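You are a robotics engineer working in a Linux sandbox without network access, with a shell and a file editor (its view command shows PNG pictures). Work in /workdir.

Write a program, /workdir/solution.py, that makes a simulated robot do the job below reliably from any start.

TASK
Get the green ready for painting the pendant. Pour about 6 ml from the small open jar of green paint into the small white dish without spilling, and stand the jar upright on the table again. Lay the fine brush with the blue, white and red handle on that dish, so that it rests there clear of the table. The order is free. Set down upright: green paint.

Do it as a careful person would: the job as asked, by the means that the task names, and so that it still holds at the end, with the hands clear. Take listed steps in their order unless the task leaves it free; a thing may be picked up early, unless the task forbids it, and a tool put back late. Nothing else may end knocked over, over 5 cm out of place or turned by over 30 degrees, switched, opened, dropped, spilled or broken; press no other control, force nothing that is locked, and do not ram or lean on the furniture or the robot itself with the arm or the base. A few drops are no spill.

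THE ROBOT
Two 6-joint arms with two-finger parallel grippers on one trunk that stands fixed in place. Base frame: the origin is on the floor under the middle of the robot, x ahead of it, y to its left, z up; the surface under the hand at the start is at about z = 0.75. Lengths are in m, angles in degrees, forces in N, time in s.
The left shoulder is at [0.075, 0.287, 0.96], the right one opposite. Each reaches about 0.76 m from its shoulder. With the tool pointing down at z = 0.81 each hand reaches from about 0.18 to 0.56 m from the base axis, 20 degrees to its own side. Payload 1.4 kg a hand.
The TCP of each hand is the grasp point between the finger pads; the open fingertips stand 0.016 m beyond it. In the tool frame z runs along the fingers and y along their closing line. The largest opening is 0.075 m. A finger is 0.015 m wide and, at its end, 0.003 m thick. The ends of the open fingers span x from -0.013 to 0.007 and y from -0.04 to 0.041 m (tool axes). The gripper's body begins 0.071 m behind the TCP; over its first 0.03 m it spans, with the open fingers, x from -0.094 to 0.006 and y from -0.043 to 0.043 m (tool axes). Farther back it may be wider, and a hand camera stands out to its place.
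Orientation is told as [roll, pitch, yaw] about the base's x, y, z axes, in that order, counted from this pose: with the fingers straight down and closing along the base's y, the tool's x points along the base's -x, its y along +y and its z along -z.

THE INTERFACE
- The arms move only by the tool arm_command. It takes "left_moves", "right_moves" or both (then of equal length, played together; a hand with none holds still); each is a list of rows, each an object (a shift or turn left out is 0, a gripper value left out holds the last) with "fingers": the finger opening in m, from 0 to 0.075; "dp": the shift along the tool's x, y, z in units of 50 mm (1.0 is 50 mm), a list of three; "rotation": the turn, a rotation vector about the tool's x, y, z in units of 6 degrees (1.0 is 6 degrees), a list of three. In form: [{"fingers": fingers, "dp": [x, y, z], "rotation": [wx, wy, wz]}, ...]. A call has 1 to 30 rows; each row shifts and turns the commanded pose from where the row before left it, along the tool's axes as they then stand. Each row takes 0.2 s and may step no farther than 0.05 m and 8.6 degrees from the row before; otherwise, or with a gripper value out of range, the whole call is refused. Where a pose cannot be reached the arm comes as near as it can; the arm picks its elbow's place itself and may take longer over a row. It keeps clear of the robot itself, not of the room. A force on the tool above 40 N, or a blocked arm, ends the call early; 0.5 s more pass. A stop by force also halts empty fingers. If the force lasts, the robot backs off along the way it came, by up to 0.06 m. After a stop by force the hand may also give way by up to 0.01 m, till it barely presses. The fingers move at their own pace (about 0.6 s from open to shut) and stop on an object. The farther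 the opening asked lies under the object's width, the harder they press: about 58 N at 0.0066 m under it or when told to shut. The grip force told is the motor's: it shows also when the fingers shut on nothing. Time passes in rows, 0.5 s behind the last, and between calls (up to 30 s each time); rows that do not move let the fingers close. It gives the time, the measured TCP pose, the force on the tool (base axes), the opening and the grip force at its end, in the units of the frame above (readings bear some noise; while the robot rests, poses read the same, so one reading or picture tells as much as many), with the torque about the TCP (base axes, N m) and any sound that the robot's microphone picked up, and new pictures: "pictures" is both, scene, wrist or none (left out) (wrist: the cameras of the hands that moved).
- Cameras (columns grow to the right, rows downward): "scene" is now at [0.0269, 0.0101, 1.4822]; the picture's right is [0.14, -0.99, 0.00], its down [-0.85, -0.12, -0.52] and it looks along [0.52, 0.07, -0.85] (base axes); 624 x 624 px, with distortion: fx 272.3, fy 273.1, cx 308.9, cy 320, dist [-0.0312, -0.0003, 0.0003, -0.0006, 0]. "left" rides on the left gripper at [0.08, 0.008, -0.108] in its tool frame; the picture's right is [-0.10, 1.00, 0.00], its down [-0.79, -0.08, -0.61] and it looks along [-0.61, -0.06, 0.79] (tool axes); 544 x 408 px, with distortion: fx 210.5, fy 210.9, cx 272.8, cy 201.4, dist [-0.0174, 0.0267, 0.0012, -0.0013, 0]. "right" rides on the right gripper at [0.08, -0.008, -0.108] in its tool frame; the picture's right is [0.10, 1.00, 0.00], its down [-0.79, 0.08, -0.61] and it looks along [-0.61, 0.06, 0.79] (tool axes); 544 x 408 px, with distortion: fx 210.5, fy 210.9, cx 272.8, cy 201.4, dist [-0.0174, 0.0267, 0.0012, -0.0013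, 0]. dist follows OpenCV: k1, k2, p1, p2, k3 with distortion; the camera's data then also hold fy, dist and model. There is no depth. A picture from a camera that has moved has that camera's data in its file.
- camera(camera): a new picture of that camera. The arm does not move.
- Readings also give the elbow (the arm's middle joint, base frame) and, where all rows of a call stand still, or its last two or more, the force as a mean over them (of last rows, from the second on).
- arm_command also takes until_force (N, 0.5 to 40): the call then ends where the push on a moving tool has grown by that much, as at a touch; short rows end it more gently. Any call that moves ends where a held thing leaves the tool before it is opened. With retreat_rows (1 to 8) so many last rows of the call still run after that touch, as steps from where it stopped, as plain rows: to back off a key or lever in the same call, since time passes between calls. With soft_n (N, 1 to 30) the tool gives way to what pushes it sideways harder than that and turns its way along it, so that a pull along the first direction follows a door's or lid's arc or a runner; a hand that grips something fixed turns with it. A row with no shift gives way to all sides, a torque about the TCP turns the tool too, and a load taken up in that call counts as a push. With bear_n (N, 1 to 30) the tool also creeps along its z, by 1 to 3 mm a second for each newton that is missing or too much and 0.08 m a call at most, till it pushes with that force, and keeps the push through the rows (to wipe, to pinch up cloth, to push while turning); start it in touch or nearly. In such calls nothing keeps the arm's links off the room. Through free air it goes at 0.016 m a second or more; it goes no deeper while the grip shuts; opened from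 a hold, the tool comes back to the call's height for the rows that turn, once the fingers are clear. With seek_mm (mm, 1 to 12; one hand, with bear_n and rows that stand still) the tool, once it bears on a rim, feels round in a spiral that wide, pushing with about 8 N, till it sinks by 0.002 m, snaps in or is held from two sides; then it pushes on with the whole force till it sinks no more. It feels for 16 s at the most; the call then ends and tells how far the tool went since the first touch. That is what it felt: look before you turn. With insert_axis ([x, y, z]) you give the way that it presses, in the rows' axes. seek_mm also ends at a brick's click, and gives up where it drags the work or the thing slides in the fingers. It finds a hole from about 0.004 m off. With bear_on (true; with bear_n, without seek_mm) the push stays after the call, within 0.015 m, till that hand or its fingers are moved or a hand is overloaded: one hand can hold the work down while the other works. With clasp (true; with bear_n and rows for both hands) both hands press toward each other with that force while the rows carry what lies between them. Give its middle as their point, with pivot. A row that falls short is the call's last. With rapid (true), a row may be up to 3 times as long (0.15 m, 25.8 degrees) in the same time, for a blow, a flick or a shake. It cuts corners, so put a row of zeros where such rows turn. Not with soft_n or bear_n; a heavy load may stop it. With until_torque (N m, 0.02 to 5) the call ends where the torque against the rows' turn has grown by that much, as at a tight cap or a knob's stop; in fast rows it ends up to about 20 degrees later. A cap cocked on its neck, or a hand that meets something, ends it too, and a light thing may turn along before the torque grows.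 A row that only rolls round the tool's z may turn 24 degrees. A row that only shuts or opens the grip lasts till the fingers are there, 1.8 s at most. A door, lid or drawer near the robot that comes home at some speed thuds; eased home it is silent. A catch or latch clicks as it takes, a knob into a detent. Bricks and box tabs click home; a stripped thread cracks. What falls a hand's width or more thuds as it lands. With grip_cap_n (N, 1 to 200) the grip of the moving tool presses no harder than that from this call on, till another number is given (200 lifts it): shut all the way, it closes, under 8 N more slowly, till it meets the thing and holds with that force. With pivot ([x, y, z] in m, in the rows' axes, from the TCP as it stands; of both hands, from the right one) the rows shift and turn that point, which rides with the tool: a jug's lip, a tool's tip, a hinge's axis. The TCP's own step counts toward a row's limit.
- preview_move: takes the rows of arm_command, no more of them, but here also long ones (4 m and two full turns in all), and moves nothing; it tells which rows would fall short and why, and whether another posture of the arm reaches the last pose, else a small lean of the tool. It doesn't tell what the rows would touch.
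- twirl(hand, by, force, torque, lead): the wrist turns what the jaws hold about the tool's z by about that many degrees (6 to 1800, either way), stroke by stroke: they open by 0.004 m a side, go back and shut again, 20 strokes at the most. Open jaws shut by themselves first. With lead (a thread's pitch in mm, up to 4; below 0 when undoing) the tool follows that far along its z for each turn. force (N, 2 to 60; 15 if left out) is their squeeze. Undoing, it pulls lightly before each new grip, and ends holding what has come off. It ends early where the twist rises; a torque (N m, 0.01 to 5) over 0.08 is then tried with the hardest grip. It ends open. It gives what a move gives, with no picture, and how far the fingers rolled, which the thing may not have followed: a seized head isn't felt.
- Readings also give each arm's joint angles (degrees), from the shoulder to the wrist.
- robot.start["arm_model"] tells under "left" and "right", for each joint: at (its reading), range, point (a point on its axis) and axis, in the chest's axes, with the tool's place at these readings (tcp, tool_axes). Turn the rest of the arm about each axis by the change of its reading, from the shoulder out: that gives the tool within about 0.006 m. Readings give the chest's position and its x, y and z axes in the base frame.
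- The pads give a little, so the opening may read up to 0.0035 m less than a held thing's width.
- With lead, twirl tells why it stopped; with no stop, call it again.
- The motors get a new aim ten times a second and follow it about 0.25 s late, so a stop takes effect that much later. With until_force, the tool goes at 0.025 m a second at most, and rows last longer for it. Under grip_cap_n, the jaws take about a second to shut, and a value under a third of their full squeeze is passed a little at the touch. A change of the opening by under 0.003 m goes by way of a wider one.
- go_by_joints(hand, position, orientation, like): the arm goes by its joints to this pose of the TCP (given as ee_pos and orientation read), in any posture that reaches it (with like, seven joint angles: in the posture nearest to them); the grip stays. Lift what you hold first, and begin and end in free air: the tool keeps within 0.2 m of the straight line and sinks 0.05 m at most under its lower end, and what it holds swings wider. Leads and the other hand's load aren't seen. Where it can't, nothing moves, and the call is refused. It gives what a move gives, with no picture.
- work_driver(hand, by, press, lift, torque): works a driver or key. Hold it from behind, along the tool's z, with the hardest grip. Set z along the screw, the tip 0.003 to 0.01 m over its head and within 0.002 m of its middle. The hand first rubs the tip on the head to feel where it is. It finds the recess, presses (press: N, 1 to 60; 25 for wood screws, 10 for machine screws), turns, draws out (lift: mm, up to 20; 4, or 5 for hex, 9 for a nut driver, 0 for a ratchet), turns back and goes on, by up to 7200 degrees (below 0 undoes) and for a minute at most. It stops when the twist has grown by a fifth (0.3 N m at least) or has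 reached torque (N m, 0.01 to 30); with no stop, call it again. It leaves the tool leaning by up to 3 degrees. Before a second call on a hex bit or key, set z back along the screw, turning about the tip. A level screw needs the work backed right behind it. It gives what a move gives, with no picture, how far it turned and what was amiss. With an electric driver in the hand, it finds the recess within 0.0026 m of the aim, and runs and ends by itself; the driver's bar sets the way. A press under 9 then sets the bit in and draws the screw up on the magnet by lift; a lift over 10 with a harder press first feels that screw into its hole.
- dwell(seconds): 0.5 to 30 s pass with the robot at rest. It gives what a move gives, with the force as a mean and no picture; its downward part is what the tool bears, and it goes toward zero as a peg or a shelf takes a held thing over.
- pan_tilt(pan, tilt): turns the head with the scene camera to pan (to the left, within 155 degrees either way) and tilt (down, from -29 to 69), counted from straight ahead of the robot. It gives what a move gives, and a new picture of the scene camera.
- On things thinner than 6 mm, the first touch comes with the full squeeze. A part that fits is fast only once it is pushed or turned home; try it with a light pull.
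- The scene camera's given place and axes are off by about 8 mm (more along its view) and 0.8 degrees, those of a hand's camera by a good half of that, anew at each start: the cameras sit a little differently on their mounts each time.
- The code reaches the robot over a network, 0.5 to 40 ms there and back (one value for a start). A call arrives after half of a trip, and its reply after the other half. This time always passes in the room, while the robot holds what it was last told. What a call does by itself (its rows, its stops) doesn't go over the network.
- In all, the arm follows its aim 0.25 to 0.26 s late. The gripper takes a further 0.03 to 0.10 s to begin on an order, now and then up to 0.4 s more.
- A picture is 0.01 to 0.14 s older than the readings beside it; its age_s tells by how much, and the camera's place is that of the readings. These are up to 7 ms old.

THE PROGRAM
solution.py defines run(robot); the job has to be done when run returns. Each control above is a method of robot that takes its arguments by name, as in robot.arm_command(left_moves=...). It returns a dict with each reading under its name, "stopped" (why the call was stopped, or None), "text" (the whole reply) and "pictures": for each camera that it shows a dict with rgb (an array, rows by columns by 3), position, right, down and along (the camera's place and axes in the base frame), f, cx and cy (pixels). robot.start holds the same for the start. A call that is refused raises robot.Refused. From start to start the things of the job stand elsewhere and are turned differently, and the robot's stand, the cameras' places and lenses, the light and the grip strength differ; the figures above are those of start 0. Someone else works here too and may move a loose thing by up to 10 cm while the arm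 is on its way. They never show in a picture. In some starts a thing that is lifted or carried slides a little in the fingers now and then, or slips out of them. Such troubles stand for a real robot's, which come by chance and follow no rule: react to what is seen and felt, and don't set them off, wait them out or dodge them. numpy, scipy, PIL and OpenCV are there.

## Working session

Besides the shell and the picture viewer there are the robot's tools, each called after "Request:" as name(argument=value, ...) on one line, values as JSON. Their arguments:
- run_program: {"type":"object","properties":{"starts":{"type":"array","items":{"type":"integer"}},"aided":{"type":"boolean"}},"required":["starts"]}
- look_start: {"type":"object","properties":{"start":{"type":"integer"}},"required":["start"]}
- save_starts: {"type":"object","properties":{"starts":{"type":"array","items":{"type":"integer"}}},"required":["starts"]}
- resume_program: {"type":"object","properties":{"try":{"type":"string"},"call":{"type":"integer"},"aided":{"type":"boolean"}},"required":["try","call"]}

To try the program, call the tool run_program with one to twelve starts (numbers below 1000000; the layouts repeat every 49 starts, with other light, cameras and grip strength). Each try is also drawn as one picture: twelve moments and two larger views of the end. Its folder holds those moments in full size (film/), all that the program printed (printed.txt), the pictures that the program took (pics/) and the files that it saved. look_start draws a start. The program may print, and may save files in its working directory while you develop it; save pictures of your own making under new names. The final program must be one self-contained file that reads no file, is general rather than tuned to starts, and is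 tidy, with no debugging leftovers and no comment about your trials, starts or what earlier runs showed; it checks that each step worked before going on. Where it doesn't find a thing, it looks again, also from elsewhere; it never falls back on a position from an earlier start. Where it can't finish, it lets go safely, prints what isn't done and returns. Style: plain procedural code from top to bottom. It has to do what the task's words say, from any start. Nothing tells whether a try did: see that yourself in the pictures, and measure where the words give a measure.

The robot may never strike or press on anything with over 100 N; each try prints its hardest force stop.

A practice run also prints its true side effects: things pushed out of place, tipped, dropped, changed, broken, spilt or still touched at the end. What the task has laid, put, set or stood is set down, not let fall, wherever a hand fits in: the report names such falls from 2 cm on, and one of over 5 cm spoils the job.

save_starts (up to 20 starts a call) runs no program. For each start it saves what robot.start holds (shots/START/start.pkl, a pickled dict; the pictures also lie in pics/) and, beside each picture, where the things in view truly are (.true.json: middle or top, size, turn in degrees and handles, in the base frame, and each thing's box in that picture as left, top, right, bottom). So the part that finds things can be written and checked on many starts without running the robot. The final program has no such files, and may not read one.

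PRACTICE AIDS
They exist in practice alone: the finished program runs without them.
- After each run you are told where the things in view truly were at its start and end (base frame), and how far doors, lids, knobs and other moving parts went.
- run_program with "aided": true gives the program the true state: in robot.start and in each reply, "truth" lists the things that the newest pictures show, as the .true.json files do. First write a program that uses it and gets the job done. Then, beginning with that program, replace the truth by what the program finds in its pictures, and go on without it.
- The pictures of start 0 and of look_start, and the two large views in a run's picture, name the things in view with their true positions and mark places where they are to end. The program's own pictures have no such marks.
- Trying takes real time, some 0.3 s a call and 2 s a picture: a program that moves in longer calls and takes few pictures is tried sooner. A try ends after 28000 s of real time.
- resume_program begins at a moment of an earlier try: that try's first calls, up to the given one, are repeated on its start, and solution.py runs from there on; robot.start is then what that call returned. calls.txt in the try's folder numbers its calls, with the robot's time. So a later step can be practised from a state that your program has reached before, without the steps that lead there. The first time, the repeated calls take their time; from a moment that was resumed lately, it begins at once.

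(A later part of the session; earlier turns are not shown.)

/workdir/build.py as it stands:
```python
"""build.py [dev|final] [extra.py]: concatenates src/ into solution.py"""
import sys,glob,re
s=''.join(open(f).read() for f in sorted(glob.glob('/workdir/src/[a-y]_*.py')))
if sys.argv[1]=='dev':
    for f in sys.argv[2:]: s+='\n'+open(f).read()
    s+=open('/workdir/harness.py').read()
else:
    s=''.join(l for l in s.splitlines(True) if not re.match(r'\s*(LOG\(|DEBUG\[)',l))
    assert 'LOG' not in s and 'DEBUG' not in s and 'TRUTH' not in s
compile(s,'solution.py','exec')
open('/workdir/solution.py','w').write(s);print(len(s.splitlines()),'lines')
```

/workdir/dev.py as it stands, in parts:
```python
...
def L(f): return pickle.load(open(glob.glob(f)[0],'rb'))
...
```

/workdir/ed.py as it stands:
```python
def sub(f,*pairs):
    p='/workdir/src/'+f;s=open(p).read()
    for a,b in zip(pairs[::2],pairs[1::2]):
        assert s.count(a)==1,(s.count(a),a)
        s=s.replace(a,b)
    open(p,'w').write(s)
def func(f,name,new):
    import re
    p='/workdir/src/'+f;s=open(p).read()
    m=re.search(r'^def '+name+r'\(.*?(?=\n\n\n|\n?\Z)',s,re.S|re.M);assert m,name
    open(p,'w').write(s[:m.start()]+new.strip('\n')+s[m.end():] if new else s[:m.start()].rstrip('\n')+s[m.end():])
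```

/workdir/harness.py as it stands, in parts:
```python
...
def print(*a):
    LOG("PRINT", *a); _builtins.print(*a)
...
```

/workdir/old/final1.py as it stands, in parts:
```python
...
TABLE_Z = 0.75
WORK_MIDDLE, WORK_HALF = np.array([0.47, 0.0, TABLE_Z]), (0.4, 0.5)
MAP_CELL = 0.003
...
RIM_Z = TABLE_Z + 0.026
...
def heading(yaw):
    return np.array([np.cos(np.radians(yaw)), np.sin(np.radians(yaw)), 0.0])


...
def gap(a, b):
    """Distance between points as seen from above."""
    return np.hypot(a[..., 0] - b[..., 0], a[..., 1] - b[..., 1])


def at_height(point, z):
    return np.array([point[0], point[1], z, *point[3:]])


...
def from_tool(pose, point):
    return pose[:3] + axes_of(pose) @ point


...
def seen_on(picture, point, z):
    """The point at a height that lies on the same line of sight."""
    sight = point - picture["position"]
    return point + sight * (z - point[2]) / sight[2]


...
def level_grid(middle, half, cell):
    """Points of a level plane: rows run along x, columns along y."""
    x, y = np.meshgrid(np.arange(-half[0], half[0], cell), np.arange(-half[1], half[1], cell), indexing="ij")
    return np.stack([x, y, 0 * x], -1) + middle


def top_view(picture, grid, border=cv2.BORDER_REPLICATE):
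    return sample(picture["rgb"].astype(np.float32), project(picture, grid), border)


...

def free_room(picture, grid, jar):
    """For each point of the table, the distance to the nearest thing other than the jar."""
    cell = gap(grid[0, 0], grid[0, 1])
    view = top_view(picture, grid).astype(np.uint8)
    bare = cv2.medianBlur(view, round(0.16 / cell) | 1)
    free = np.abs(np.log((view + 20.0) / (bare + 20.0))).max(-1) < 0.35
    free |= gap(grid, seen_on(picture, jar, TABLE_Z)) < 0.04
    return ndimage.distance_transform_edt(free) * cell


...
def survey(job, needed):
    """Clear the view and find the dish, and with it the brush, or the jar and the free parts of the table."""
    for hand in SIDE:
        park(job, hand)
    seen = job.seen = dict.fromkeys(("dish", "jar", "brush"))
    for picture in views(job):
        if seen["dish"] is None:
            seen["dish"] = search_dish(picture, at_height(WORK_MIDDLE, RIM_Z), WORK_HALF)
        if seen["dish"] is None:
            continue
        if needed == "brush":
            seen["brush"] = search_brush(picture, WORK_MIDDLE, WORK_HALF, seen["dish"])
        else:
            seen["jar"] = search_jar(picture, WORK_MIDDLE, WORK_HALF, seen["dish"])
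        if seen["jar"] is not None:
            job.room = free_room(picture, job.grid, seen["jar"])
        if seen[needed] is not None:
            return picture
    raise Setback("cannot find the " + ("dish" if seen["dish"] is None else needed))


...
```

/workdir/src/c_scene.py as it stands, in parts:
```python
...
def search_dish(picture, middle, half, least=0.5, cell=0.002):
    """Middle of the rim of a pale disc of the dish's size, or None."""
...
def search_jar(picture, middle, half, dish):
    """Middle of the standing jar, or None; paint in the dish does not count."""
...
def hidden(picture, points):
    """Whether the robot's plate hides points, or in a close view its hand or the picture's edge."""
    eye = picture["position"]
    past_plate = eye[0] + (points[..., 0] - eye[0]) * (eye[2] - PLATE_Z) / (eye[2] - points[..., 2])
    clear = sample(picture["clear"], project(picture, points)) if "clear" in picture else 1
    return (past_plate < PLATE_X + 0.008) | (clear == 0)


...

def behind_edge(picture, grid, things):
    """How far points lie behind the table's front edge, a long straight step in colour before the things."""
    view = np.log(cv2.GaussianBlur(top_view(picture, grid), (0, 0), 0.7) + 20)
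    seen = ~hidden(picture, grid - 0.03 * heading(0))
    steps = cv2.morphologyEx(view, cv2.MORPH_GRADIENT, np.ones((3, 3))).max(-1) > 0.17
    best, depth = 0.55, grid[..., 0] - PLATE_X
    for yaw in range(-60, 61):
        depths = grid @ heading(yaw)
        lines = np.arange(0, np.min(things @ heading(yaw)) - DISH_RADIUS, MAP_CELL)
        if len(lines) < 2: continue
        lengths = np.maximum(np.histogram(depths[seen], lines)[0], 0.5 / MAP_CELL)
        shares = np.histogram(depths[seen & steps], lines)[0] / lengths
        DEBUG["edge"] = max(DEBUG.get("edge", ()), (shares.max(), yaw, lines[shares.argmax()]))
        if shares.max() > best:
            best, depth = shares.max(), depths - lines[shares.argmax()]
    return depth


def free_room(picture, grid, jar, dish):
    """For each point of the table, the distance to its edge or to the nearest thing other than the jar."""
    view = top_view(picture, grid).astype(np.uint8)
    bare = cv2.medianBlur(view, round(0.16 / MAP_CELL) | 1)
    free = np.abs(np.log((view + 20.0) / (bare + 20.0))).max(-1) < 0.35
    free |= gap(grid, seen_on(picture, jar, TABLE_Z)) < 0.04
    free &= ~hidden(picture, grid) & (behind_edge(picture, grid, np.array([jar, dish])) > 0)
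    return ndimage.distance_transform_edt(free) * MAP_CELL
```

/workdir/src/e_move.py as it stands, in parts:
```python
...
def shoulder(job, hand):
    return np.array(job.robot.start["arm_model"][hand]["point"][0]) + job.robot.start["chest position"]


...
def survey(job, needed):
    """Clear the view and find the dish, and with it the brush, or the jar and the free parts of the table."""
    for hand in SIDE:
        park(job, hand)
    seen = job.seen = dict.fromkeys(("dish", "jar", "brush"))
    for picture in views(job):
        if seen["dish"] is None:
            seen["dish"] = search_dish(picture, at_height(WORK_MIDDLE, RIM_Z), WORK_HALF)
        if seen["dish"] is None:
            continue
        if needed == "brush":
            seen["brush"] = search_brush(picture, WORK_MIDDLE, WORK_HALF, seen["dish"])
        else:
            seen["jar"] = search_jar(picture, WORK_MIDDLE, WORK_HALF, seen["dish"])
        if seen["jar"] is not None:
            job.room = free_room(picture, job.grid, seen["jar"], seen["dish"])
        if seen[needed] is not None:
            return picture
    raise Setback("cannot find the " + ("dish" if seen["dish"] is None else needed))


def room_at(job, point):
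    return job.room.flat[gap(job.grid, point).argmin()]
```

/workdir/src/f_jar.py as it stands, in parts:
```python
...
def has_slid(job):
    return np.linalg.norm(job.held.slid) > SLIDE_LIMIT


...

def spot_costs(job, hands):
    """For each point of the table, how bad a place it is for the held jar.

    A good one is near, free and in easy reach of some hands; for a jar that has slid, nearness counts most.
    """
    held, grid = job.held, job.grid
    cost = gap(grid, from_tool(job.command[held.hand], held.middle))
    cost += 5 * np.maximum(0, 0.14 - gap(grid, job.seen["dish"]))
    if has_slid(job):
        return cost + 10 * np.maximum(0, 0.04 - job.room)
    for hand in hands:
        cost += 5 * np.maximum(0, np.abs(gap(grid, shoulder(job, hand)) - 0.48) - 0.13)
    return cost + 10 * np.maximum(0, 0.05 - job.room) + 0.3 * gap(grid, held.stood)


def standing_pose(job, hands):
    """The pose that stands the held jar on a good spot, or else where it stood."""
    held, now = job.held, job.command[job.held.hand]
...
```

```bash
cd /workdir && cat > e1.py <<'E'
from ed import *
func('c_scene.py','behind_edge','')
func('c_scene.py','free_room','''
def free_room(picture, grid, jar):
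    """For each point of the table, the distance to the nearest thing other than the jar."""
    view = top_view(picture, grid).astype(np.uint8)
    bare = cv2.medianBlur(view, round(0.16 / MAP_CELL) | 1)
    free = np.abs(np.log((view + 20.0) / (bare + 20.0))).max(-1) < 0.35
    free |= gap(grid, seen_on(picture, jar, TABLE_Z)) < 0.04
    return ndimage.distance_transform_edt(free & ~hidden(picture, grid)) * MAP_CELL
''')
sub('e_move.py','free_room(picture, job.grid, seen["jar"], seen["dish"])','free_room(picture, job.grid, seen["jar"])')
func('f_jar.py','spot_costs','''
def spot_costs(job, hands):
    """For each point of the table, how bad a place it is for the held jar.

    A good one is near, free and in easy reach of some hands; for a jar that has slid, nearness counts most.
    It lies roughly between the dish and the jar's last place, where the table surely does not end.
    """
    held, grid, dish = job.held, job.grid, job.seen["dish"]
    detour = gap(grid, dish) + gap(grid, held.stood) - gap(dish, held.stood)
    cost = gap(grid, from_tool(job.command[held.hand], held.middle))
    cost += 5 * np.maximum(0, 0.14 - gap(grid, dish)) + 2 * np.maximum(0, detour - 0.12)
    if has_slid(job):
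        return cost + 10 * np.maximum(0, 0.04 - job.room)
    for hand in hands:
        cost += 5 * np.maximum(0, np.abs(gap(grid, shoulder(job, hand)) - 0.48) - 0.13)
    return cost + 10 * np.maximum(0, 0.05 - job.room) + 0.3 * gap(grid, held.stood)
''')
E
python e1.py; diff old/final1.py <(cat src/[a-y]_*.py | grep -v '^\s*\(LOG(\|DEBUG\[\)') | head -150
cat > t27.py <<'E'
exec(open('/workdir/dev.py').read())
grid=level_grid(WORK_MIDDLE,WORK_HALF,MAP_CELL)
seen=set()
for f in sorted(glob.glob('runs/0[2-4]*/c005_scene.pkl'))[::-1]+['shots/%d/start.pkl'%s for s in range(39,49)]:
    s=int(re.search(r'(?:start|shots/)(\d+)',f)[1])%49
    if s in seen: continue
    P=L(f)['pictures']['scene'];S=L(f'shots/{s}/start.pkl')
    dish=search_dish(P,at_height(WORK_MIDDLE,RIM_Z),WORK_HALF);jar=search_jar(P,WORK_MIDDLE,WORK_HALF,dish)
    seen.add(s)
    T={t['name']:t for t in json.load(open(f'shots/{s}/pics/000_scene.true.json'))['things']}
    n,o={42:(heading(-45),0.15),48:(heading(45),0.15)}.get(s) or (heading(0),T['work table']['top'][0]-0.55)
    room=free_room(P,grid,jar);out=[]
    for hand,hands,at in (('left',['left'],dish),('right',['right'],dish),('right',['right','left'],jar)):
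        job=SimpleNamespace(robot=SimpleNamespace(start=S),grid=grid,room=room,seen={'dish':dish},command={hand:np.array([*at,0,0,0])},held=SimpleNamespace(hand=hand,middle=np.zeros(3),stood=jar,slid=np.zeros(3)))
        c=spot_costs(job,hands);sp=[]
        for k in range(12):
            sp.append(grid.reshape(-1,3)[c.argmin()]);c[gap(grid,sp[-1])<0.025]=np.inf
        e=np.array(sp)@n-o
        out.append('e%3d %3d r%2d'%(e[0]*100,e.min()*100,room_at(job,sp[0])*1000))
    print('%2d'%s,'|'.join(out),'err %d %d'%(gap(dish,np.array(T['mixing dish']['centre']))*1000,gap(jar,np.array(T['green paint jar']['centre']))*1000))
E
python t27.py | sort -n | paste - -
```

```text
21c21
< WORK_MIDDLE, WORK_HALF = np.array([0.47, 0.0, TABLE_Z]), (0.4, 0.5)
---
> WORK_MIDDLE, WORK_HALF = np.array([0.47, 0.0, TABLE_Z]), (0.4, 0.6)
59a60
> FAR = 0.5  # beyond this from its shoulder the arm's length limits a grip, within it the robot's body
265d265
<     cell = gap(grid[0, 0], grid[0, 1])
267c267
<     bare = cv2.medianBlur(view, round(0.16 / cell) | 1)
---
>     bare = cv2.medianBlur(view, round(0.16 / MAP_CELL) | 1)
270c270
<     return ndimage.distance_transform_edt(free) * cell
---
>     return ndimage.distance_transform_edt(free & ~hidden(picture, grid)) * MAP_CELL
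457a458,463
> def clears_plate(pose, margin):
>     """Whether the hand's camera keeps off the robot's plate."""
>     camera = from_tool(pose, CAMERA)
>     return np.hypot(max(camera[0] - margin - PLATE_X, 0), max(camera[2] - PLATE_Z, 0)) > CAMERA_RADIUS + 0.012
> 
> 
640,641c646,656
< def choose_grip(job, hand, jar):
<     """(yaw, lean) of the least crowded grip on the jar that is in reach, or None."""
---
> def can_grip(job, hand, jar, twist, lean):
>     """Whether a hand can come from before the jar to a grip on it, with some room to spare."""
>     yaw = outward(job, hand, jar) + twist
>     path = [facing_pose(jar, yaw, lean), backed(jar_grip(jar, yaw, lean), 0.06), jar_grip(jar, yaw, lean)]
>     if gap(jar, shoulder(job, hand)) > FAR:
>         return in_reach(job, hand, path, 0.015 if twist else np.interp(lean, [48, 58, 61], [0.015, 0.01, -0.02]))
>     return all(clears_plate(pose, 0.015) for pose in path) and has_leeway(job, hand, path, 0.02)
> 
> 
> def choose_grip(job, hand, jar, liked):
>     """(yaw, lean) of the least crowded grip on the jar that is in reach, near a liked twist; or None."""
643c658,660
<     liked = (0, 15, -15, 30, -30)[job.attempt % 5]  # a new attempt comes from a new side
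---
>     leans, twists = JAR_LEANS[:3], range(-75, 76, 15)
>     if gap(jar, shoulder(job, hand)) > FAR:
>         leans, twists = [lean for lean in JAR_LEANS if can_grip(job, hand, jar, 0, lean)], range(-45, 46, 15)
645,654c662,667
<     for lean in JAR_LEANS:
<         spare = np.interp(lean, [48, 58, 61], [0.015, 0.01, -0.02])
<         if in_reach(job, hand, [jar_grip(jar, out, lean)], spare):
<             for twist in range(-45, 46, 15):
<                 cost = abs(twist - liked) / 100 + abs(lean - 43) / 30 + 2 * (lean > POURING_LEAN)
<                 grips.append((cost + crowding(job, jar_grip(jar, out + twist, lean)), out + twist, lean, spare))
<     for cost, yaw, lean, spare in sorted(grips):
<         path = [facing_pose(jar, yaw, lean), backed(jar_grip(jar, yaw, lean), 0.06), jar_grip(jar, yaw, lean)]
<         if cost < 6 and in_reach(job, hand, path, spare if yaw == out else 0.015):
<             return yaw, lean
---
>     for twist, lean in product(twists, leans):
>         cost = abs(twist - liked) / 100 + abs(lean - 43) / 30 + 2 * (lean > POURING_LEAN)
>         grips.append((cost + crowding(job, jar_grip(jar, out + twist, lean)), twist, lean))
>     for cost, twist, lean in sorted(grips):
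>         if cost < 6 and can_grip(job, hand, jar, twist, lean):
>             return out + twist, lean
716a730
>     most_lean = JAR_LEANS[-1] if gap(jar, shoulder(job, hand)) > FAR else lean
718c732
<         while lean < JAR_LEANS[-1] and not in_reach(job, hand, [jar_grip(jar, yaw, lean)]):
---
>         while lean < most_lean and not in_reach(job, hand, [jar_grip(jar, yaw, lean)]):
734c748,749
<     jar = close_in(job, hand, jar, *(choose_grip(job, hand, jar) or grip))
---
>     grip = choose_grip(job, hand, jar, grip[0] - outward(job, hand, job.seen["jar"])) or grip
>     jar = close_in(job, hand, jar, *grip)
739,740c754,755
<     job.held = SimpleNamespace(name="jar", hand=hand, width=width, lean=pose[4], axis=axes_of(pose).T @ UP,
<                                middle=to_tool(pose, jar) * [1, 0, 1], slid=np.zeros(3), stood=jar)
---
>     job.held = SimpleNamespace(name="jar", hand=hand, width=width, taken=pose, lean=pose[4], stood=jar,
>                                middle=to_tool(pose, jar) * [1, 0, 1], axis=axes_of(pose).T @ UP, slid=np.zeros(3))
747,748c762,767
< def standing_pose(job, hands):
<     """The pose that stands the held jar on the nearest free spot in easy reach of some hands."""
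---
> def spot_costs(job, hands):
>     """For each point of the table, how bad a place it is for the held jar.
> 
>     A good one is near, free and in easy reach of some hands; for a jar that has slid, nearness counts most.
>     It lies roughly between the dish and the jar's last place, where the table surely does not end.
>     """
750,752c769,773
<     cost = gap(grid, job.command[held.hand]) + 0.3 * gap(grid, held.stood) + 10 * np.maximum(0, 0.05 - job.room)
<     cost += 5 * np.maximum(0, 0.14 - gap(grid, dish))
<     cost += 10 * np.maximum(0, min(held.stood[0], dish[0]) - grid[..., 0])
---
>     detour = gap(grid, dish) + gap(grid, held.stood) - gap(dish, held.stood)
>     cost = gap(grid, from_tool(job.command[held.hand], held.middle))
>     cost += 5 * np.maximum(0, 0.14 - gap(grid, dish)) + 2 * np.maximum(0, detour - 0.12)
>     if has_slid(job):
>         return cost + 10 * np.maximum(0, 0.04 - job.room)
754a776,785
>     return cost + 10 * np.maximum(0, 0.05 - job.room) + 0.3 * gap(grid, held.stood)
> 
> 
> def standing_pose(job, hands):
>     """The pose that stands the held jar on a good spot, or else where it stood."""
>     held, now = job.held, job.command[job.held.hand]
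>     put_back = pose_with(held.middle, held.stood, *held.taken[3:])
>     if has_slid(job) and gap(now, put_back) < 0.03:
>         return put_back
>     cost = spot_costs(job, hands)
756c787
<         spot = at_height(grid.reshape(-1, 3)[cost.argmin()], JAR_Z)
---
>         spot = at_height(job.grid.reshape(-1, 3)[cost.argmin()], held.stood[2])
761,762c792,793
<         cost[gap(grid, spot) < 0.025] = np.inf
<     return pose_with(held.middle, held.stood, outward(job, held.hand, held.stood), held.lean)
---
>         cost[gap(job.grid, spot) < 0.025] = np.inf
>     return put_back
769,770c800,802
<     carry_jar(job, pose)
<     move(job, hand, [moved(pose, UP * (held.stood[2] + 0.016 - from_tool(pose, held.middle)[2]))])
---
>     if gap(pose, job.command[hand]) > 0.03:
>         carry_jar(job, pose)
>     move(job, hand, [at_height(pose, min(pose[2] + 0.016, job.command[hand][2]))])
911a944
>     liked = (0, 15, -15, 30, -30)[job.attempt % 5]  # a new attempt comes from a new side
914c947
<         grip = choose_grip(job, hand, job.seen["jar"])
---
>         grip = choose_grip(job, hand, job.seen["jar"], liked)
967,972d999
< def clears_plate(pose, margin):
<     """Whether the hand's camera keeps off the robot's plate."""
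<     camera = from_tool(pose, CAMERA)
<     return np.hypot(max(camera[0] - margin - PLATE_X, 0), max(camera[2] - PLATE_Z, 0)) > CAMERA_RADIUS + 0.012
< 
< 
1035a1063
>     sightings = [middle]
1037a1066
>         sightings.append(middle)
1045a1075
>     middle = at_height(np.median([*sightings, middle], axis=0), middle[2])
 0 e 20  14 r51|e 20  14 r51|e 22  15 r51 err 11 9	 1 e 39  22 r51|e 27  20 r51|e 32  24 r52 err 15 23
 2 e 25  12 r50|e 25  12 r50|e 28  21 r51 err 3 5	 3 e 43  40 r51|e 43  39 r51|e 42  31 r48 err 8 9
 4 e 45  25 r50|e 44  24 r49|e 43  25 r47 err 22 28	 5 e 26  19 r51|e 26  19 r51|e 42  32 r57 err 3 5
 6 e 35  24 r69|e 35  21 r69|e 46  40 r77 err 10 9	 7 e 26  18 r51|e 26  20 r51|e 28  20 r51 err 5 7
 8 e 20  14 r85|e 20  14 r85|e 32  25 r51 err 15 17	 9 e 36  19 r52|e 27  19 r52|e 42  28 r49 err 12 13
10 e 37  27 r60|e 27  21 r51|e 36  24 r51 err 21 32	11 e 21  14 r51|e 21  14 r51|e 31  21 r51 err 12 16
12 e 34  22 r51|e 34  22 r51|e 41  35 r51 err 8 4	13 e 21  13 r51|e 21  12 r51|e 27  18 r50 err 13 10
14 e 23  15 r82|e 23  13 r82|e 27  20 r49 err 8 10	15 e 39  33 r54|e 42  22 r46|e 42  29 r48 err 12 16
16 e 21  17 r60|e 21  15 r60|e 31  24 r51 err 8 9	17 e 23  18 r81|e 23  18 r81|e 38  30 r50 err 6 18
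18 e 42  17 r53|e 33  17 r51|e 33  19 r51 err 12 14	19 e 29  20 r54|e 29  20 r54|e 42  29 r51 err 17 16
20 e 31  19 r51|e 31  16 r51|e 43  28 r49 err 7 8	21 e 25  14 r78|e 25  11 r78|e 32  26 r51 err 12 17
22 e 16  13 r53|e 28  24 r49|e 32  26 r51 err 8 13	23 e 24  12 r63|e 24  14 r63|e 29  19 r51 err 7 2
24 e 21  13 r76|e 21  18 r76|e 32  25 r51 err 8 5	25 e 31  20 r55|e 31  20 r55|e 44  39 r72 err 3 4
26 e 24  18 r59|e 24  18 r59|e 32  26 r51 err 13 10	27 e 22  15 r85|e 22  15 r85|e 36  30 r51 err 11 33
28 e 21  15 r88|e 21  15 r88|e 41  30 r51 err 8 18	29 e 24  15 r58|e 24  15 r58|e 26  20 r82 err 11 16
30 e 40  22 r50|e 34  26 r56|e 24  22 r85 err 11 16	31 e 25  15 r63|e 25  15 r63|e 33  25 r51 err 2 8
32 e 36  28 r52|e 36  28 r52|e 40  34 r70 err 6 3	33 e 25  16 r59|e 25  16 r59|e 35  28 r51 err 11 16
34 e 31  16 r51|e 31  16 r51|e 40  28 r50 err 12 12	35 e 21  11 r56|e 21   8 r56|e 24  18 r51 err 15 12
36 e 37  26 r51|e 37  24 r49|e 42  31 r57 err 9 10	37 e 22  13 r86|e 22  16 r86|e 41  26 r51 err 11 15
38 e 34  17 r51|e 34  22 r51|e 42  30 r50 err 14 8	39 e 32  25 r51|e 32  25 r51|e 32  25 r51 err 7 1
40 e 33  19 r51|e 33  17 r51|e 47  39 r53 err 17 18	41 e 34  11 r51|e 34  11 r51|e 23  17 r53 err 9 7
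42 e 23  20 r53|e 21  17 r90|e 27  18 r63 err 12 21	43 e 38  22 r49|e 38  20 r49|e 41  24 r51 err 5 6
44 e 21   8 r51|e 21   8 r51|e 29  18 r51 err 3 6	45 e 24  14 r54|e 24  14 r54|e 28  19 r51 err 6 6
46 e 21  19 r55|e 21   5 r55|e 22  16 r76 err 10 8	47 e 25  17 r55|e 25  17 r55|e 42  32 r53 err 1 10
48 e 23  18 r80|e 23  18 r80|e 28  24 r50 err 13 12	
```

```bash
cd /workdir
python build.py dev
```

```text
1239 lines
```

Request:
run_program(starts=[42,91,97,146,155,125,88], aided=true)

```text
start 42: the program ran to its end; ended at 511 s after 324 calls; force stops 0; side effects: none; picture: runs/044_start42/film.png
truly, at the start (base frame, m): green paint jar middle [0.313, -0.371, 0.768], turned 81.0 degrees; mixing dish middle [0.225, -0.134, 0.763], turned -159.0 degrees; fine paint brush middle [0.204, -0.344, 0.753], turned 46.0 degrees; green paint jar lid middle [0.357, -0.424, 0.755], turned -135.0 degrees; half-painted pendant middle [0.388, -0.319, 0.751], turned -135.0 degrees; blue paint jar lid middle [0.248, -0.566, 0.785], turned -125.0 degrees; blue paint jar middle [0.248, -0.566, 0.768], turned -125.0 degrees; red and white earring middle [0.37, -0.545, 0.751], turned 77.0 degrees; wooden liner brush middle [0.12, -0.537, 0.753], turned 58.0 degrees; cotton bud middle [0.159, -0.597, 0.752], turned 25.0 degrees; red and green earring middle [0.362, -0.611, 0.751], turned -115.0 degrees; cotton bud middle [0.158, -0.631, 0.752], turned 36.0 degrees; daisy pendant middle [0.481, -0.559, 0.751], turned -160.0 degrees; white paint jar lid middle [0.585, -0.436, 0.785], turned -143.0 degrees; water glass middle [0.237, -0.682, 0.787], turned -135.0 degrees; white paint jar middle [0.585, -0.436, 0.768], turned -143.0 degrees
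truly, at the end (base frame, m): green paint jar middle [0.455, -0.269, 0.768], turned 145.0 degrees; mixing dish middle [0.225, -0.134, 0.763], turned -159.0 degrees; work table top [0.541, -0.47, 0.75], turned -135.0 degrees; green paint jar lid middle [0.357, -0.424, 0.755], turned -135.0 degrees; blue paint jar lid middle [0.248, -0.566, 0.785], turned -125.0 degrees; half-painted pendant middle [0.388, -0.319, 0.751], turned -135.0 degrees; red and white earring middle [0.37, -0.545, 0.751], turned 77.0 degrees; blue paint jar middle [0.248, -0.566, 0.768], turned -125.0 degrees; red and green earring middle [0.362, -0.611, 0.751], turned -115.0 degrees; daisy pendant middle [0.481, -0.559, 0.751], turned -160.0 degrees; white paint jar lid middle [0.585, -0.436, 0.785], turned -143.0 degrees; white paint jar middle [0.585, -0.436, 0.768], turned -143.0 degrees; wooden bangle middle [0.398, -0.663, 0.758], turned -135.0 degrees; yellow paint jar lid middle [0.624, -0.373, 0.785], turned -113.0 degrees; water glass middle [0.237, -0.682, 0.787], turned -135.0 degrees; pink paint jar lid middle [0.622, -0.503, 0.785], turned -123.0 degrees
Setback: the brush is not where it was expected
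Setback: cannot find the brush
Setback: cannot find the brush
Setback: cannot find the brush
Setback: cannot find the brush
Setback: cannot find the brush
Setback: cannot find the brush
Not done: laying the brush on the dish
Traceback (most recent call last):
  File "solution.py", line 1236, in run
    try: _run(w)
         ~~~~^^^
  File "solution.py", line 1196, in run
    LOG("FINAL", survey(job, "jar"), survey(job, "brush"))
                                     ~~~~~~^^^^^^^^^^^^^^
  File "solution.py", line 622, in survey
    raise Setback("cannot find the " + ("dish" if seen["dish"] is None else needed))
<run_path>.Setback: cannot find the brush

start 91: the program ran to its end; ended at 225 s after 251 calls; force stops 0; side effects: none; picture: runs/044_start91/film.png
truly, at the start (base frame, m): green paint jar middle [0.313, -0.371, 0.768], turned 81.0 degrees; mixing dish middle [0.225, -0.134, 0.763], turned -159.0 degrees; fine paint brush middle [0.204, -0.344, 0.753], turned 46.0 degrees; green paint jar lid middle [0.357, -0.424, 0.755], turned -135.0 degrees; half-painted pendant middle [0.388, -0.319, 0.751], turned -135.0 degrees; blue paint jar lid middle [0.248, -0.566, 0.785], turned -125.0 degrees; blue paint jar middle [0.248, -0.566, 0.768], turned -125.0 degrees; red and white earring middle [0.37, -0.545, 0.751], turned 77.0 degrees; wooden liner brush middle [0.12, -0.537, 0.753], turned 58.0 degrees; cotton bud middle [0.159, -0.597, 0.752], turned 25.0 degrees; red and green earring middle [0.362, -0.611, 0.751], turned -115.0 degrees; cotton bud middle [0.158, -0.631, 0.752], turned 36.0 degrees; daisy pendant middle [0.481, -0.559, 0.751], turned -160.0 degrees; white paint jar lid middle [0.585, -0.436, 0.785], turned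 -143.0 degrees; water glass middle [0.237, -0.682, 0.787], turned -135.0 degrees; white paint jar middle [0.585, -0.436, 0.768], turned -143.0 degrees
truly, at the end (base frame, m): green paint jar middle [0.458, -0.266, 0.768], turned 171.0 degrees; mixing dish middle [0.225, -0.134, 0.763], turned -159.0 degrees; work table top [0.541, -0.47, 0.75], turned -135.0 degrees; fine paint brush middle [0.229, -0.131, 0.778], turned 53.0 degrees; green paint jar lid middle [0.357, -0.424, 0.755], turned -135.0 degrees; blue paint jar lid middle [0.248, -0.566, 0.785], turned -125.0 degrees; half-painted pendant middle [0.388, -0.319, 0.751], turned -135.0 degrees; red and white earring middle [0.37, -0.545, 0.751], turned 77.0 degrees; blue paint jar middle [0.248, -0.566, 0.768], turned -125.0 degrees; red and green earring middle [0.362, -0.611, 0.751], turned -115.0 degrees; daisy pendant middle [0.481, -0.559, 0.751], turned -160.0 degrees; white paint jar lid middle [0.585, -0.436, 0.785], turned -143.0 degrees; white paint jar middle [0.585, -0.436, 0.768], turned -143.0 degrees; wooden bangle middle [0.398, -0.663, 0.758], turned -135.0 degrees; cotton bud middle [0.159, -0.597, 0.752], turned 25.0 degrees; wooden liner brush middle [0.12, -0.537, 0.753], turned 58.0 degrees
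Setback: the brush is not where it was expected

start 97: the program ran to its end; ended at 175 s after 164 calls; force stops 0; side effects: none; picture: runs/044_start97/film.png
truly, at the start (base frame, m): green paint jar middle [0.63, 0.192, 0.768], turned -102.0 degrees; mixing dish middle [0.371, -0.014, 0.763], turned -67.0 degrees; work table top [0.718, 0.293, 0.75], turned -45.0 degrees; fine paint brush middle [0.506, -0.188, 0.753], turned -28.0 degrees; flat paint brush middle [0.297, 0.346, 0.754], turned -53.0 degrees; resin brush middle [0.32, 0.37, 0.753], turned -49.0 degrees; half-painted pendant middle [0.567, 0.141, 0.751], turned -45.0 degrees; green paint jar lid middle [0.671, 0.11, 0.755], turned -45.0 degrees; yellow paint jar lid middle [0.62, 0.377, 0.785], turned -23.0 degrees
truly, at the end (base frame, m): green paint jar middle [0.475, 0.085, 0.768], turned -119.0 degrees; mixing dish middle [0.371, -0.014, 0.763], turned -67.0 degrees; work table top [0.718, 0.293, 0.75], turned -45.0 degrees; fine paint brush middle [0.374, -0.01, 0.778], turned 11.0 degrees; resin brush middle [0.32, 0.37, 0.753], turned -49.0 degrees; yellow pendant middle [0.191, 0.559, 0.805], turned -45.0 degrees; flat paint brush middle [0.297, 0.346, 0.754], turned -53.0 degrees; square pendant blank middle [0.382, 0.537, 0.752], turned -39.0 degrees; banding wheel middle [0.191, 0.559, 0.798], turned to -0.0 degrees (shut 0.0, open 360.0); brush pot middle [0.53, 0.53, 0.797], turned -45.0 degrees; banding wheel base middle [0.191, 0.559, 0.768], turned -45.0 degrees; square pendant blank middle [0.435, 0.605, 0.752], turned -54.0 degrees; orange paint jar lid middle [0.573, 0.436, 0.785], turned -79.0 degrees; round pendant blank middle [0.339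, 0.651, 0.751], turned -30.0 degrees; orange paint jar middle [0.573, 0.436, 0.768], turned -79.0 degrees; yellow paint jar lid middle [0.62, 0.377, 0.785], turned -23.0 degrees
truly, parts that move: banding wheel turns from 0 (shut) to 360 (open) degrees: -0 at the start, -0 to -0 on the way, -0 at the end

start 146: the program ran to its end; ended at 266 s after 289 calls; force stops 0; side effects: none; picture: runs/044_start146/film.png
truly, at the start (base frame, m): green paint jar middle [0.63, 0.192, 0.768], turned -102.0 degrees; mixing dish middle [0.371, -0.014, 0.763], turned -67.0 degrees; work table top [0.718, 0.293, 0.75], turned -45.0 degrees; fine paint brush middle [0.506, -0.188, 0.753], turned -28.0 degrees; flat paint brush middle [0.297, 0.346, 0.754], turned -53.0 degrees; resin brush middle [0.32, 0.37, 0.753], turned -49.0 degrees; half-painted pendant middle [0.567, 0.141, 0.751], turned -45.0 degrees; green paint jar lid middle [0.671, 0.11, 0.755], turned -45.0 degrees; yellow paint jar lid middle [0.62, 0.377, 0.785], turned -23.0 degrees; orange paint jar lid middle [0.573, 0.436, 0.785], turned -79.0 degrees
truly, at the end (base frame, m): green paint jar middle [0.501, 0.041, 0.768], turned -57.0 degrees; mixing dish middle [0.371, -0.014, 0.763], turned -67.0 degrees; work table top [0.718, 0.293, 0.75], turned -45.0 degrees; fine paint brush middle [0.373, -0.012, 0.778], turned 10.0 degrees; resin brush middle [0.32, 0.37, 0.753], turned -49.0 degrees; yellow pendant middle [0.191, 0.559, 0.805], turned -45.0 degrees; flat paint brush middle [0.297, 0.346, 0.754], turned -53.0 degrees; square pendant blank middle [0.382, 0.537, 0.752], turned -39.0 degrees; banding wheel middle [0.191, 0.559, 0.798], turned to -0.0 degrees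 (shut 0.0, open 360.0); brush pot middle [0.53, 0.53, 0.797], turned -45.0 degrees; banding wheel base middle [0.191, 0.559, 0.768], turned -45.0 degrees; square pendant blank middle [0.435, 0.605, 0.752], turned -54.0 degrees; orange paint jar lid middle [0.573, 0.436, 0.785], turned -79.0 degrees; round pendant blank middle [0.339, 0.651, 0.751], turned -30.0 degrees; orange paint jar middle [0.573, 0.436, 0.768], turned -79.0 degrees; yellow paint jar lid middle [0.62, 0.377, 0.785], turned -23.0 degrees
truly, parts that move: banding wheel turns from 0 (shut) to 360 (open) degrees: -0 at the start, -0 to -0 on the way, -0 at the end
Setback: the jar has slid in the fingers
Setback: the jar has slid in the fingers

start 155: the program ran to its end; ended at 250 s after 298 calls; force stops 0; side effects: none; picture: runs/044_start155/film.png
truly, at the start (base frame, m): green paint jar middle [0.712, 0.004, 0.768], turned 97.0 degrees; mixing dish middle [0.294, 0.132, 0.763], turned -111.0 degrees; work table top [0.765, 0.05, 0.75], turned -90.0 degrees; fine paint brush middle [0.268, -0.078, 0.753], turned 91.0 degrees; flat paint brush middle [0.505, 0.385, 0.754], turned -98.0 degrees; sponge middle [0.53, -0.45, 0.766]; resin brush middle [0.538, 0.385, 0.753], turned -94.0 degrees; half-painted pendant middle [0.55, 0.048, 0.751], turned -90.0 degrees; wooden liner brush middle [0.515, -0.295, 0.753], turned 103.0 degrees; cotton bud middle [0.585, -0.31, 0.752], turned 70.0 degrees; cotton bud middle [0.608, -0.335, 0.752], turned 81.0 degrees; necklace middle [0.622, -0.412, 0.752], turned -90.0 degrees; green paint jar lid middle [0.602, -0.047, 0.755], turned -90.0 degrees
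truly, at the end (base frame, m): green paint jar middle [0.421, 0.055, 0.768], turned 62.0 degrees; mixing dish middle [0.294, 0.132, 0.763], turned -111.0 degrees; work table top [0.765, 0.05, 0.75], turned -90.0 degrees; fine paint brush middle [0.292, 0.135, 0.778], turned -18.0 degrees; sponge middle [0.53, -0.45, 0.766]; flat paint brush middle [0.505, 0.385, 0.754], turned -98.0 degrees; resin brush middle [0.538, 0.385, 0.753], turned -94.0 degrees; wooden liner brush middle [0.515, -0.295, 0.753], turned 103.0 degrees; yellow pendant middle [0.58, 0.61, 0.805], turned -90.0 degrees; banding wheel middle [0.58, 0.61, 0.798], turned to -0.0 degrees (shut 0.0, open 360.0); cotton bud middle [0.585, -0.31, 0.752], turned 70.0 degrees; necklace middle [0.622, -0.412, 0.752], turned -90.0 degrees; pencil middle [0.48, 0.67, 0.754], turned -86.0 degrees; cotton bud middle [0.608, -0.335, 0.752], turned 81.0 degrees; banding wheel base middle [0.58, 0.61, 0.768], turned -90.0 degrees; blue paint jar lid middle [0.625, -0.225, 0.785], turned -80.0 degrees
truly, parts that move: banding wheel turns from 0 (shut) to 360 (open) degrees: -0 at the start, -0 to -0 on the way, -0 at the end
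Setback: the brush is not where it was expected

start 125: the program ran to its end; ended at 158 s after 168 calls; force stops 0; side effects: none; picture: runs/044_start125/film.png
truly, at the start (base frame, m): green paint jar middle [0.64, -0.035, 0.768], turned -36.0 degrees; mixing dish middle [0.253, 0.115, 0.763], turned 134.0 degrees; work table top [0.715, 0.05, 0.75], turned -90.0 degrees; fine paint brush middle [0.252, -0.117, 0.753], turned 42.0 degrees; wooden liner brush middle [0.465, -0.295, 0.753], turned 103.0 degrees; green paint jar lid middle [0.552, -0.047, 0.755], turned -90.0 degrees; half-painted pendant middle [0.5, 0.049, 0.751], turned -90.0 degrees; blue paint jar lid middle [0.575, -0.225, 0.785], turned -80.0 degrees; blue paint jar middle [0.575, -0.225, 0.768], turned -80.0 degrees; cotton bud middle [0.535, -0.31, 0.752], turned 70.0 degrees; flat paint brush middle [0.455, 0.385, 0.754], turned -98.0 degrees; resin brush middle [0.488, 0.385, 0.753], turned -94.0 degrees; cotton bud middle [0.558, -0.335, 0.752], turned 81.0 degrees; red and white earring middle [0.647, -0.124, 0.751], turned 122.0 degrees; sponge middle [0.48, -0.45, 0.766]; water glass middle [0.65, -0.315, 0.787], turned -90.0 degrees
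truly, at the end (base frame, m): green paint jar middle [0.349, 0.018, 0.768], turned -76.0 degrees; mixing dish middle [0.253, 0.115, 0.763], turned 134.0 degrees; work table top [0.715, 0.05, 0.75], turned -90.0 degrees; fine paint brush middle [0.259, 0.134, 0.778], turned 79.0 degrees; sponge middle [0.48, -0.45, 0.766]; flat paint brush middle [0.455, 0.385, 0.754], turned -98.0 degrees; resin brush middle [0.488, 0.385, 0.753], turned -94.0 degrees; wooden liner brush middle [0.465, -0.295, 0.753], turned 103.0 degrees; yellow pendant middle [0.53, 0.61, 0.805], turned -90.0 degrees; banding wheel middle [0.53, 0.61, 0.798], turned to -0.0 degrees (shut 0.0, open 360.0); cotton bud middle [0.535, -0.31, 0.752], turned 70.0 degrees; necklace middle [0.572, -0.412, 0.752], turned -90.0 degrees; cotton bud middle [0.558, -0.335, 0.752], turned 81.0 degrees; pencil middle [0.43, 0.67, 0.754], turned -86.0 degrees; banding wheel base middle [0.53, 0.61, 0.768], turned -90.0 degrees; blue paint jar lid middle [0.575, -0.225, 0.785], turned -80.0 degrees
truly, parts that move: banding wheel turns from 0 (shut) to 360 (open) degrees: -0 at the start, -0 to -0 on the way, -0 at the end; hair dryer switch slides from 0 (shut) to 24 (open) mm: -0 at the start, -0 to -0 on the way, -0 at the end

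start 88: the program ran to its end; ended at 232 s after 370 calls; force stops 0; side effects: none; picture: runs/044_start88/film.png
truly, at the start (base frame, m): green paint jar middle [0.661, -0.118, 0.768], turned -111.0 degrees; mixing dish middle [0.577, 0.096, 0.763], turned 129.0 degrees; work table top [0.765, 0.0, 0.75], turned -90.0 degrees; fine paint brush middle [0.44, -0.043, 0.753], turned -73.0 degrees; half-painted pendant middle [0.55, -0.002, 0.751], turned -90.0 degrees; flat paint brush middle [0.505, 0.335, 0.754], turned -98.0 degrees; green paint jar lid middle [0.602, -0.097, 0.755], turned -90.0 degrees; resin brush middle [0.538, 0.335, 0.753], turned -94.0 degrees; wooden liner brush middle [0.515, -0.345, 0.753], turned 103.0 degrees; blue paint jar lid middle [0.625, -0.275, 0.785], turned -80.0 degrees; blue paint jar middle [0.625, -0.275, 0.768], turned -80.0 degrees; cotton bud middle [0.585, -0.36, 0.752], turned 70.0 degrees
truly, at the end (base frame, m): green paint jar middle [0.464, 0.06, 0.768], turned -95.0 degrees; mixing dish middle [0.577, 0.096, 0.763], turned 127.0 degrees; work table top [0.765, 0.0, 0.75], turned -90.0 degrees; fine paint brush middle [0.58, 0.099, 0.778], turned -102.0 degrees; flat paint brush middle [0.505, 0.335, 0.754], turned -98.0 degrees; sponge middle [0.53, -0.5, 0.766]; resin brush middle [0.538, 0.335, 0.753], turned -94.0 degrees; yellow pendant middle [0.58, 0.56, 0.805], turned -90.0 degrees; wooden liner brush middle [0.515, -0.345, 0.753], turned 103.0 degrees; banding wheel middle [0.58, 0.56, 0.798], turned to -0.0 degrees (shut 0.0, open 360.0); pencil middle [0.48, 0.62, 0.754], turned -86.0 degrees; banding wheel base middle [0.58, 0.56, 0.768], turned -90.0 degrees;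 cotton bud middle [0.585, -0.36, 0.752], turned 70.0 degrees; cotton bud middle [0.608, -0.385, 0.752], turned 81.0 degrees; necklace middle [0.622, -0.462, 0.752], turned -90.0 degrees; blue paint jar lid middle [0.625, -0.275, 0.785], turned -80.0 degrees
truly, parts that move: banding wheel turns from 0 (shut) to 360 (open) degrees: -0 at the start, -0 to -0 on the way, -0 at the end
Setback: the brush is not where it was expected
```

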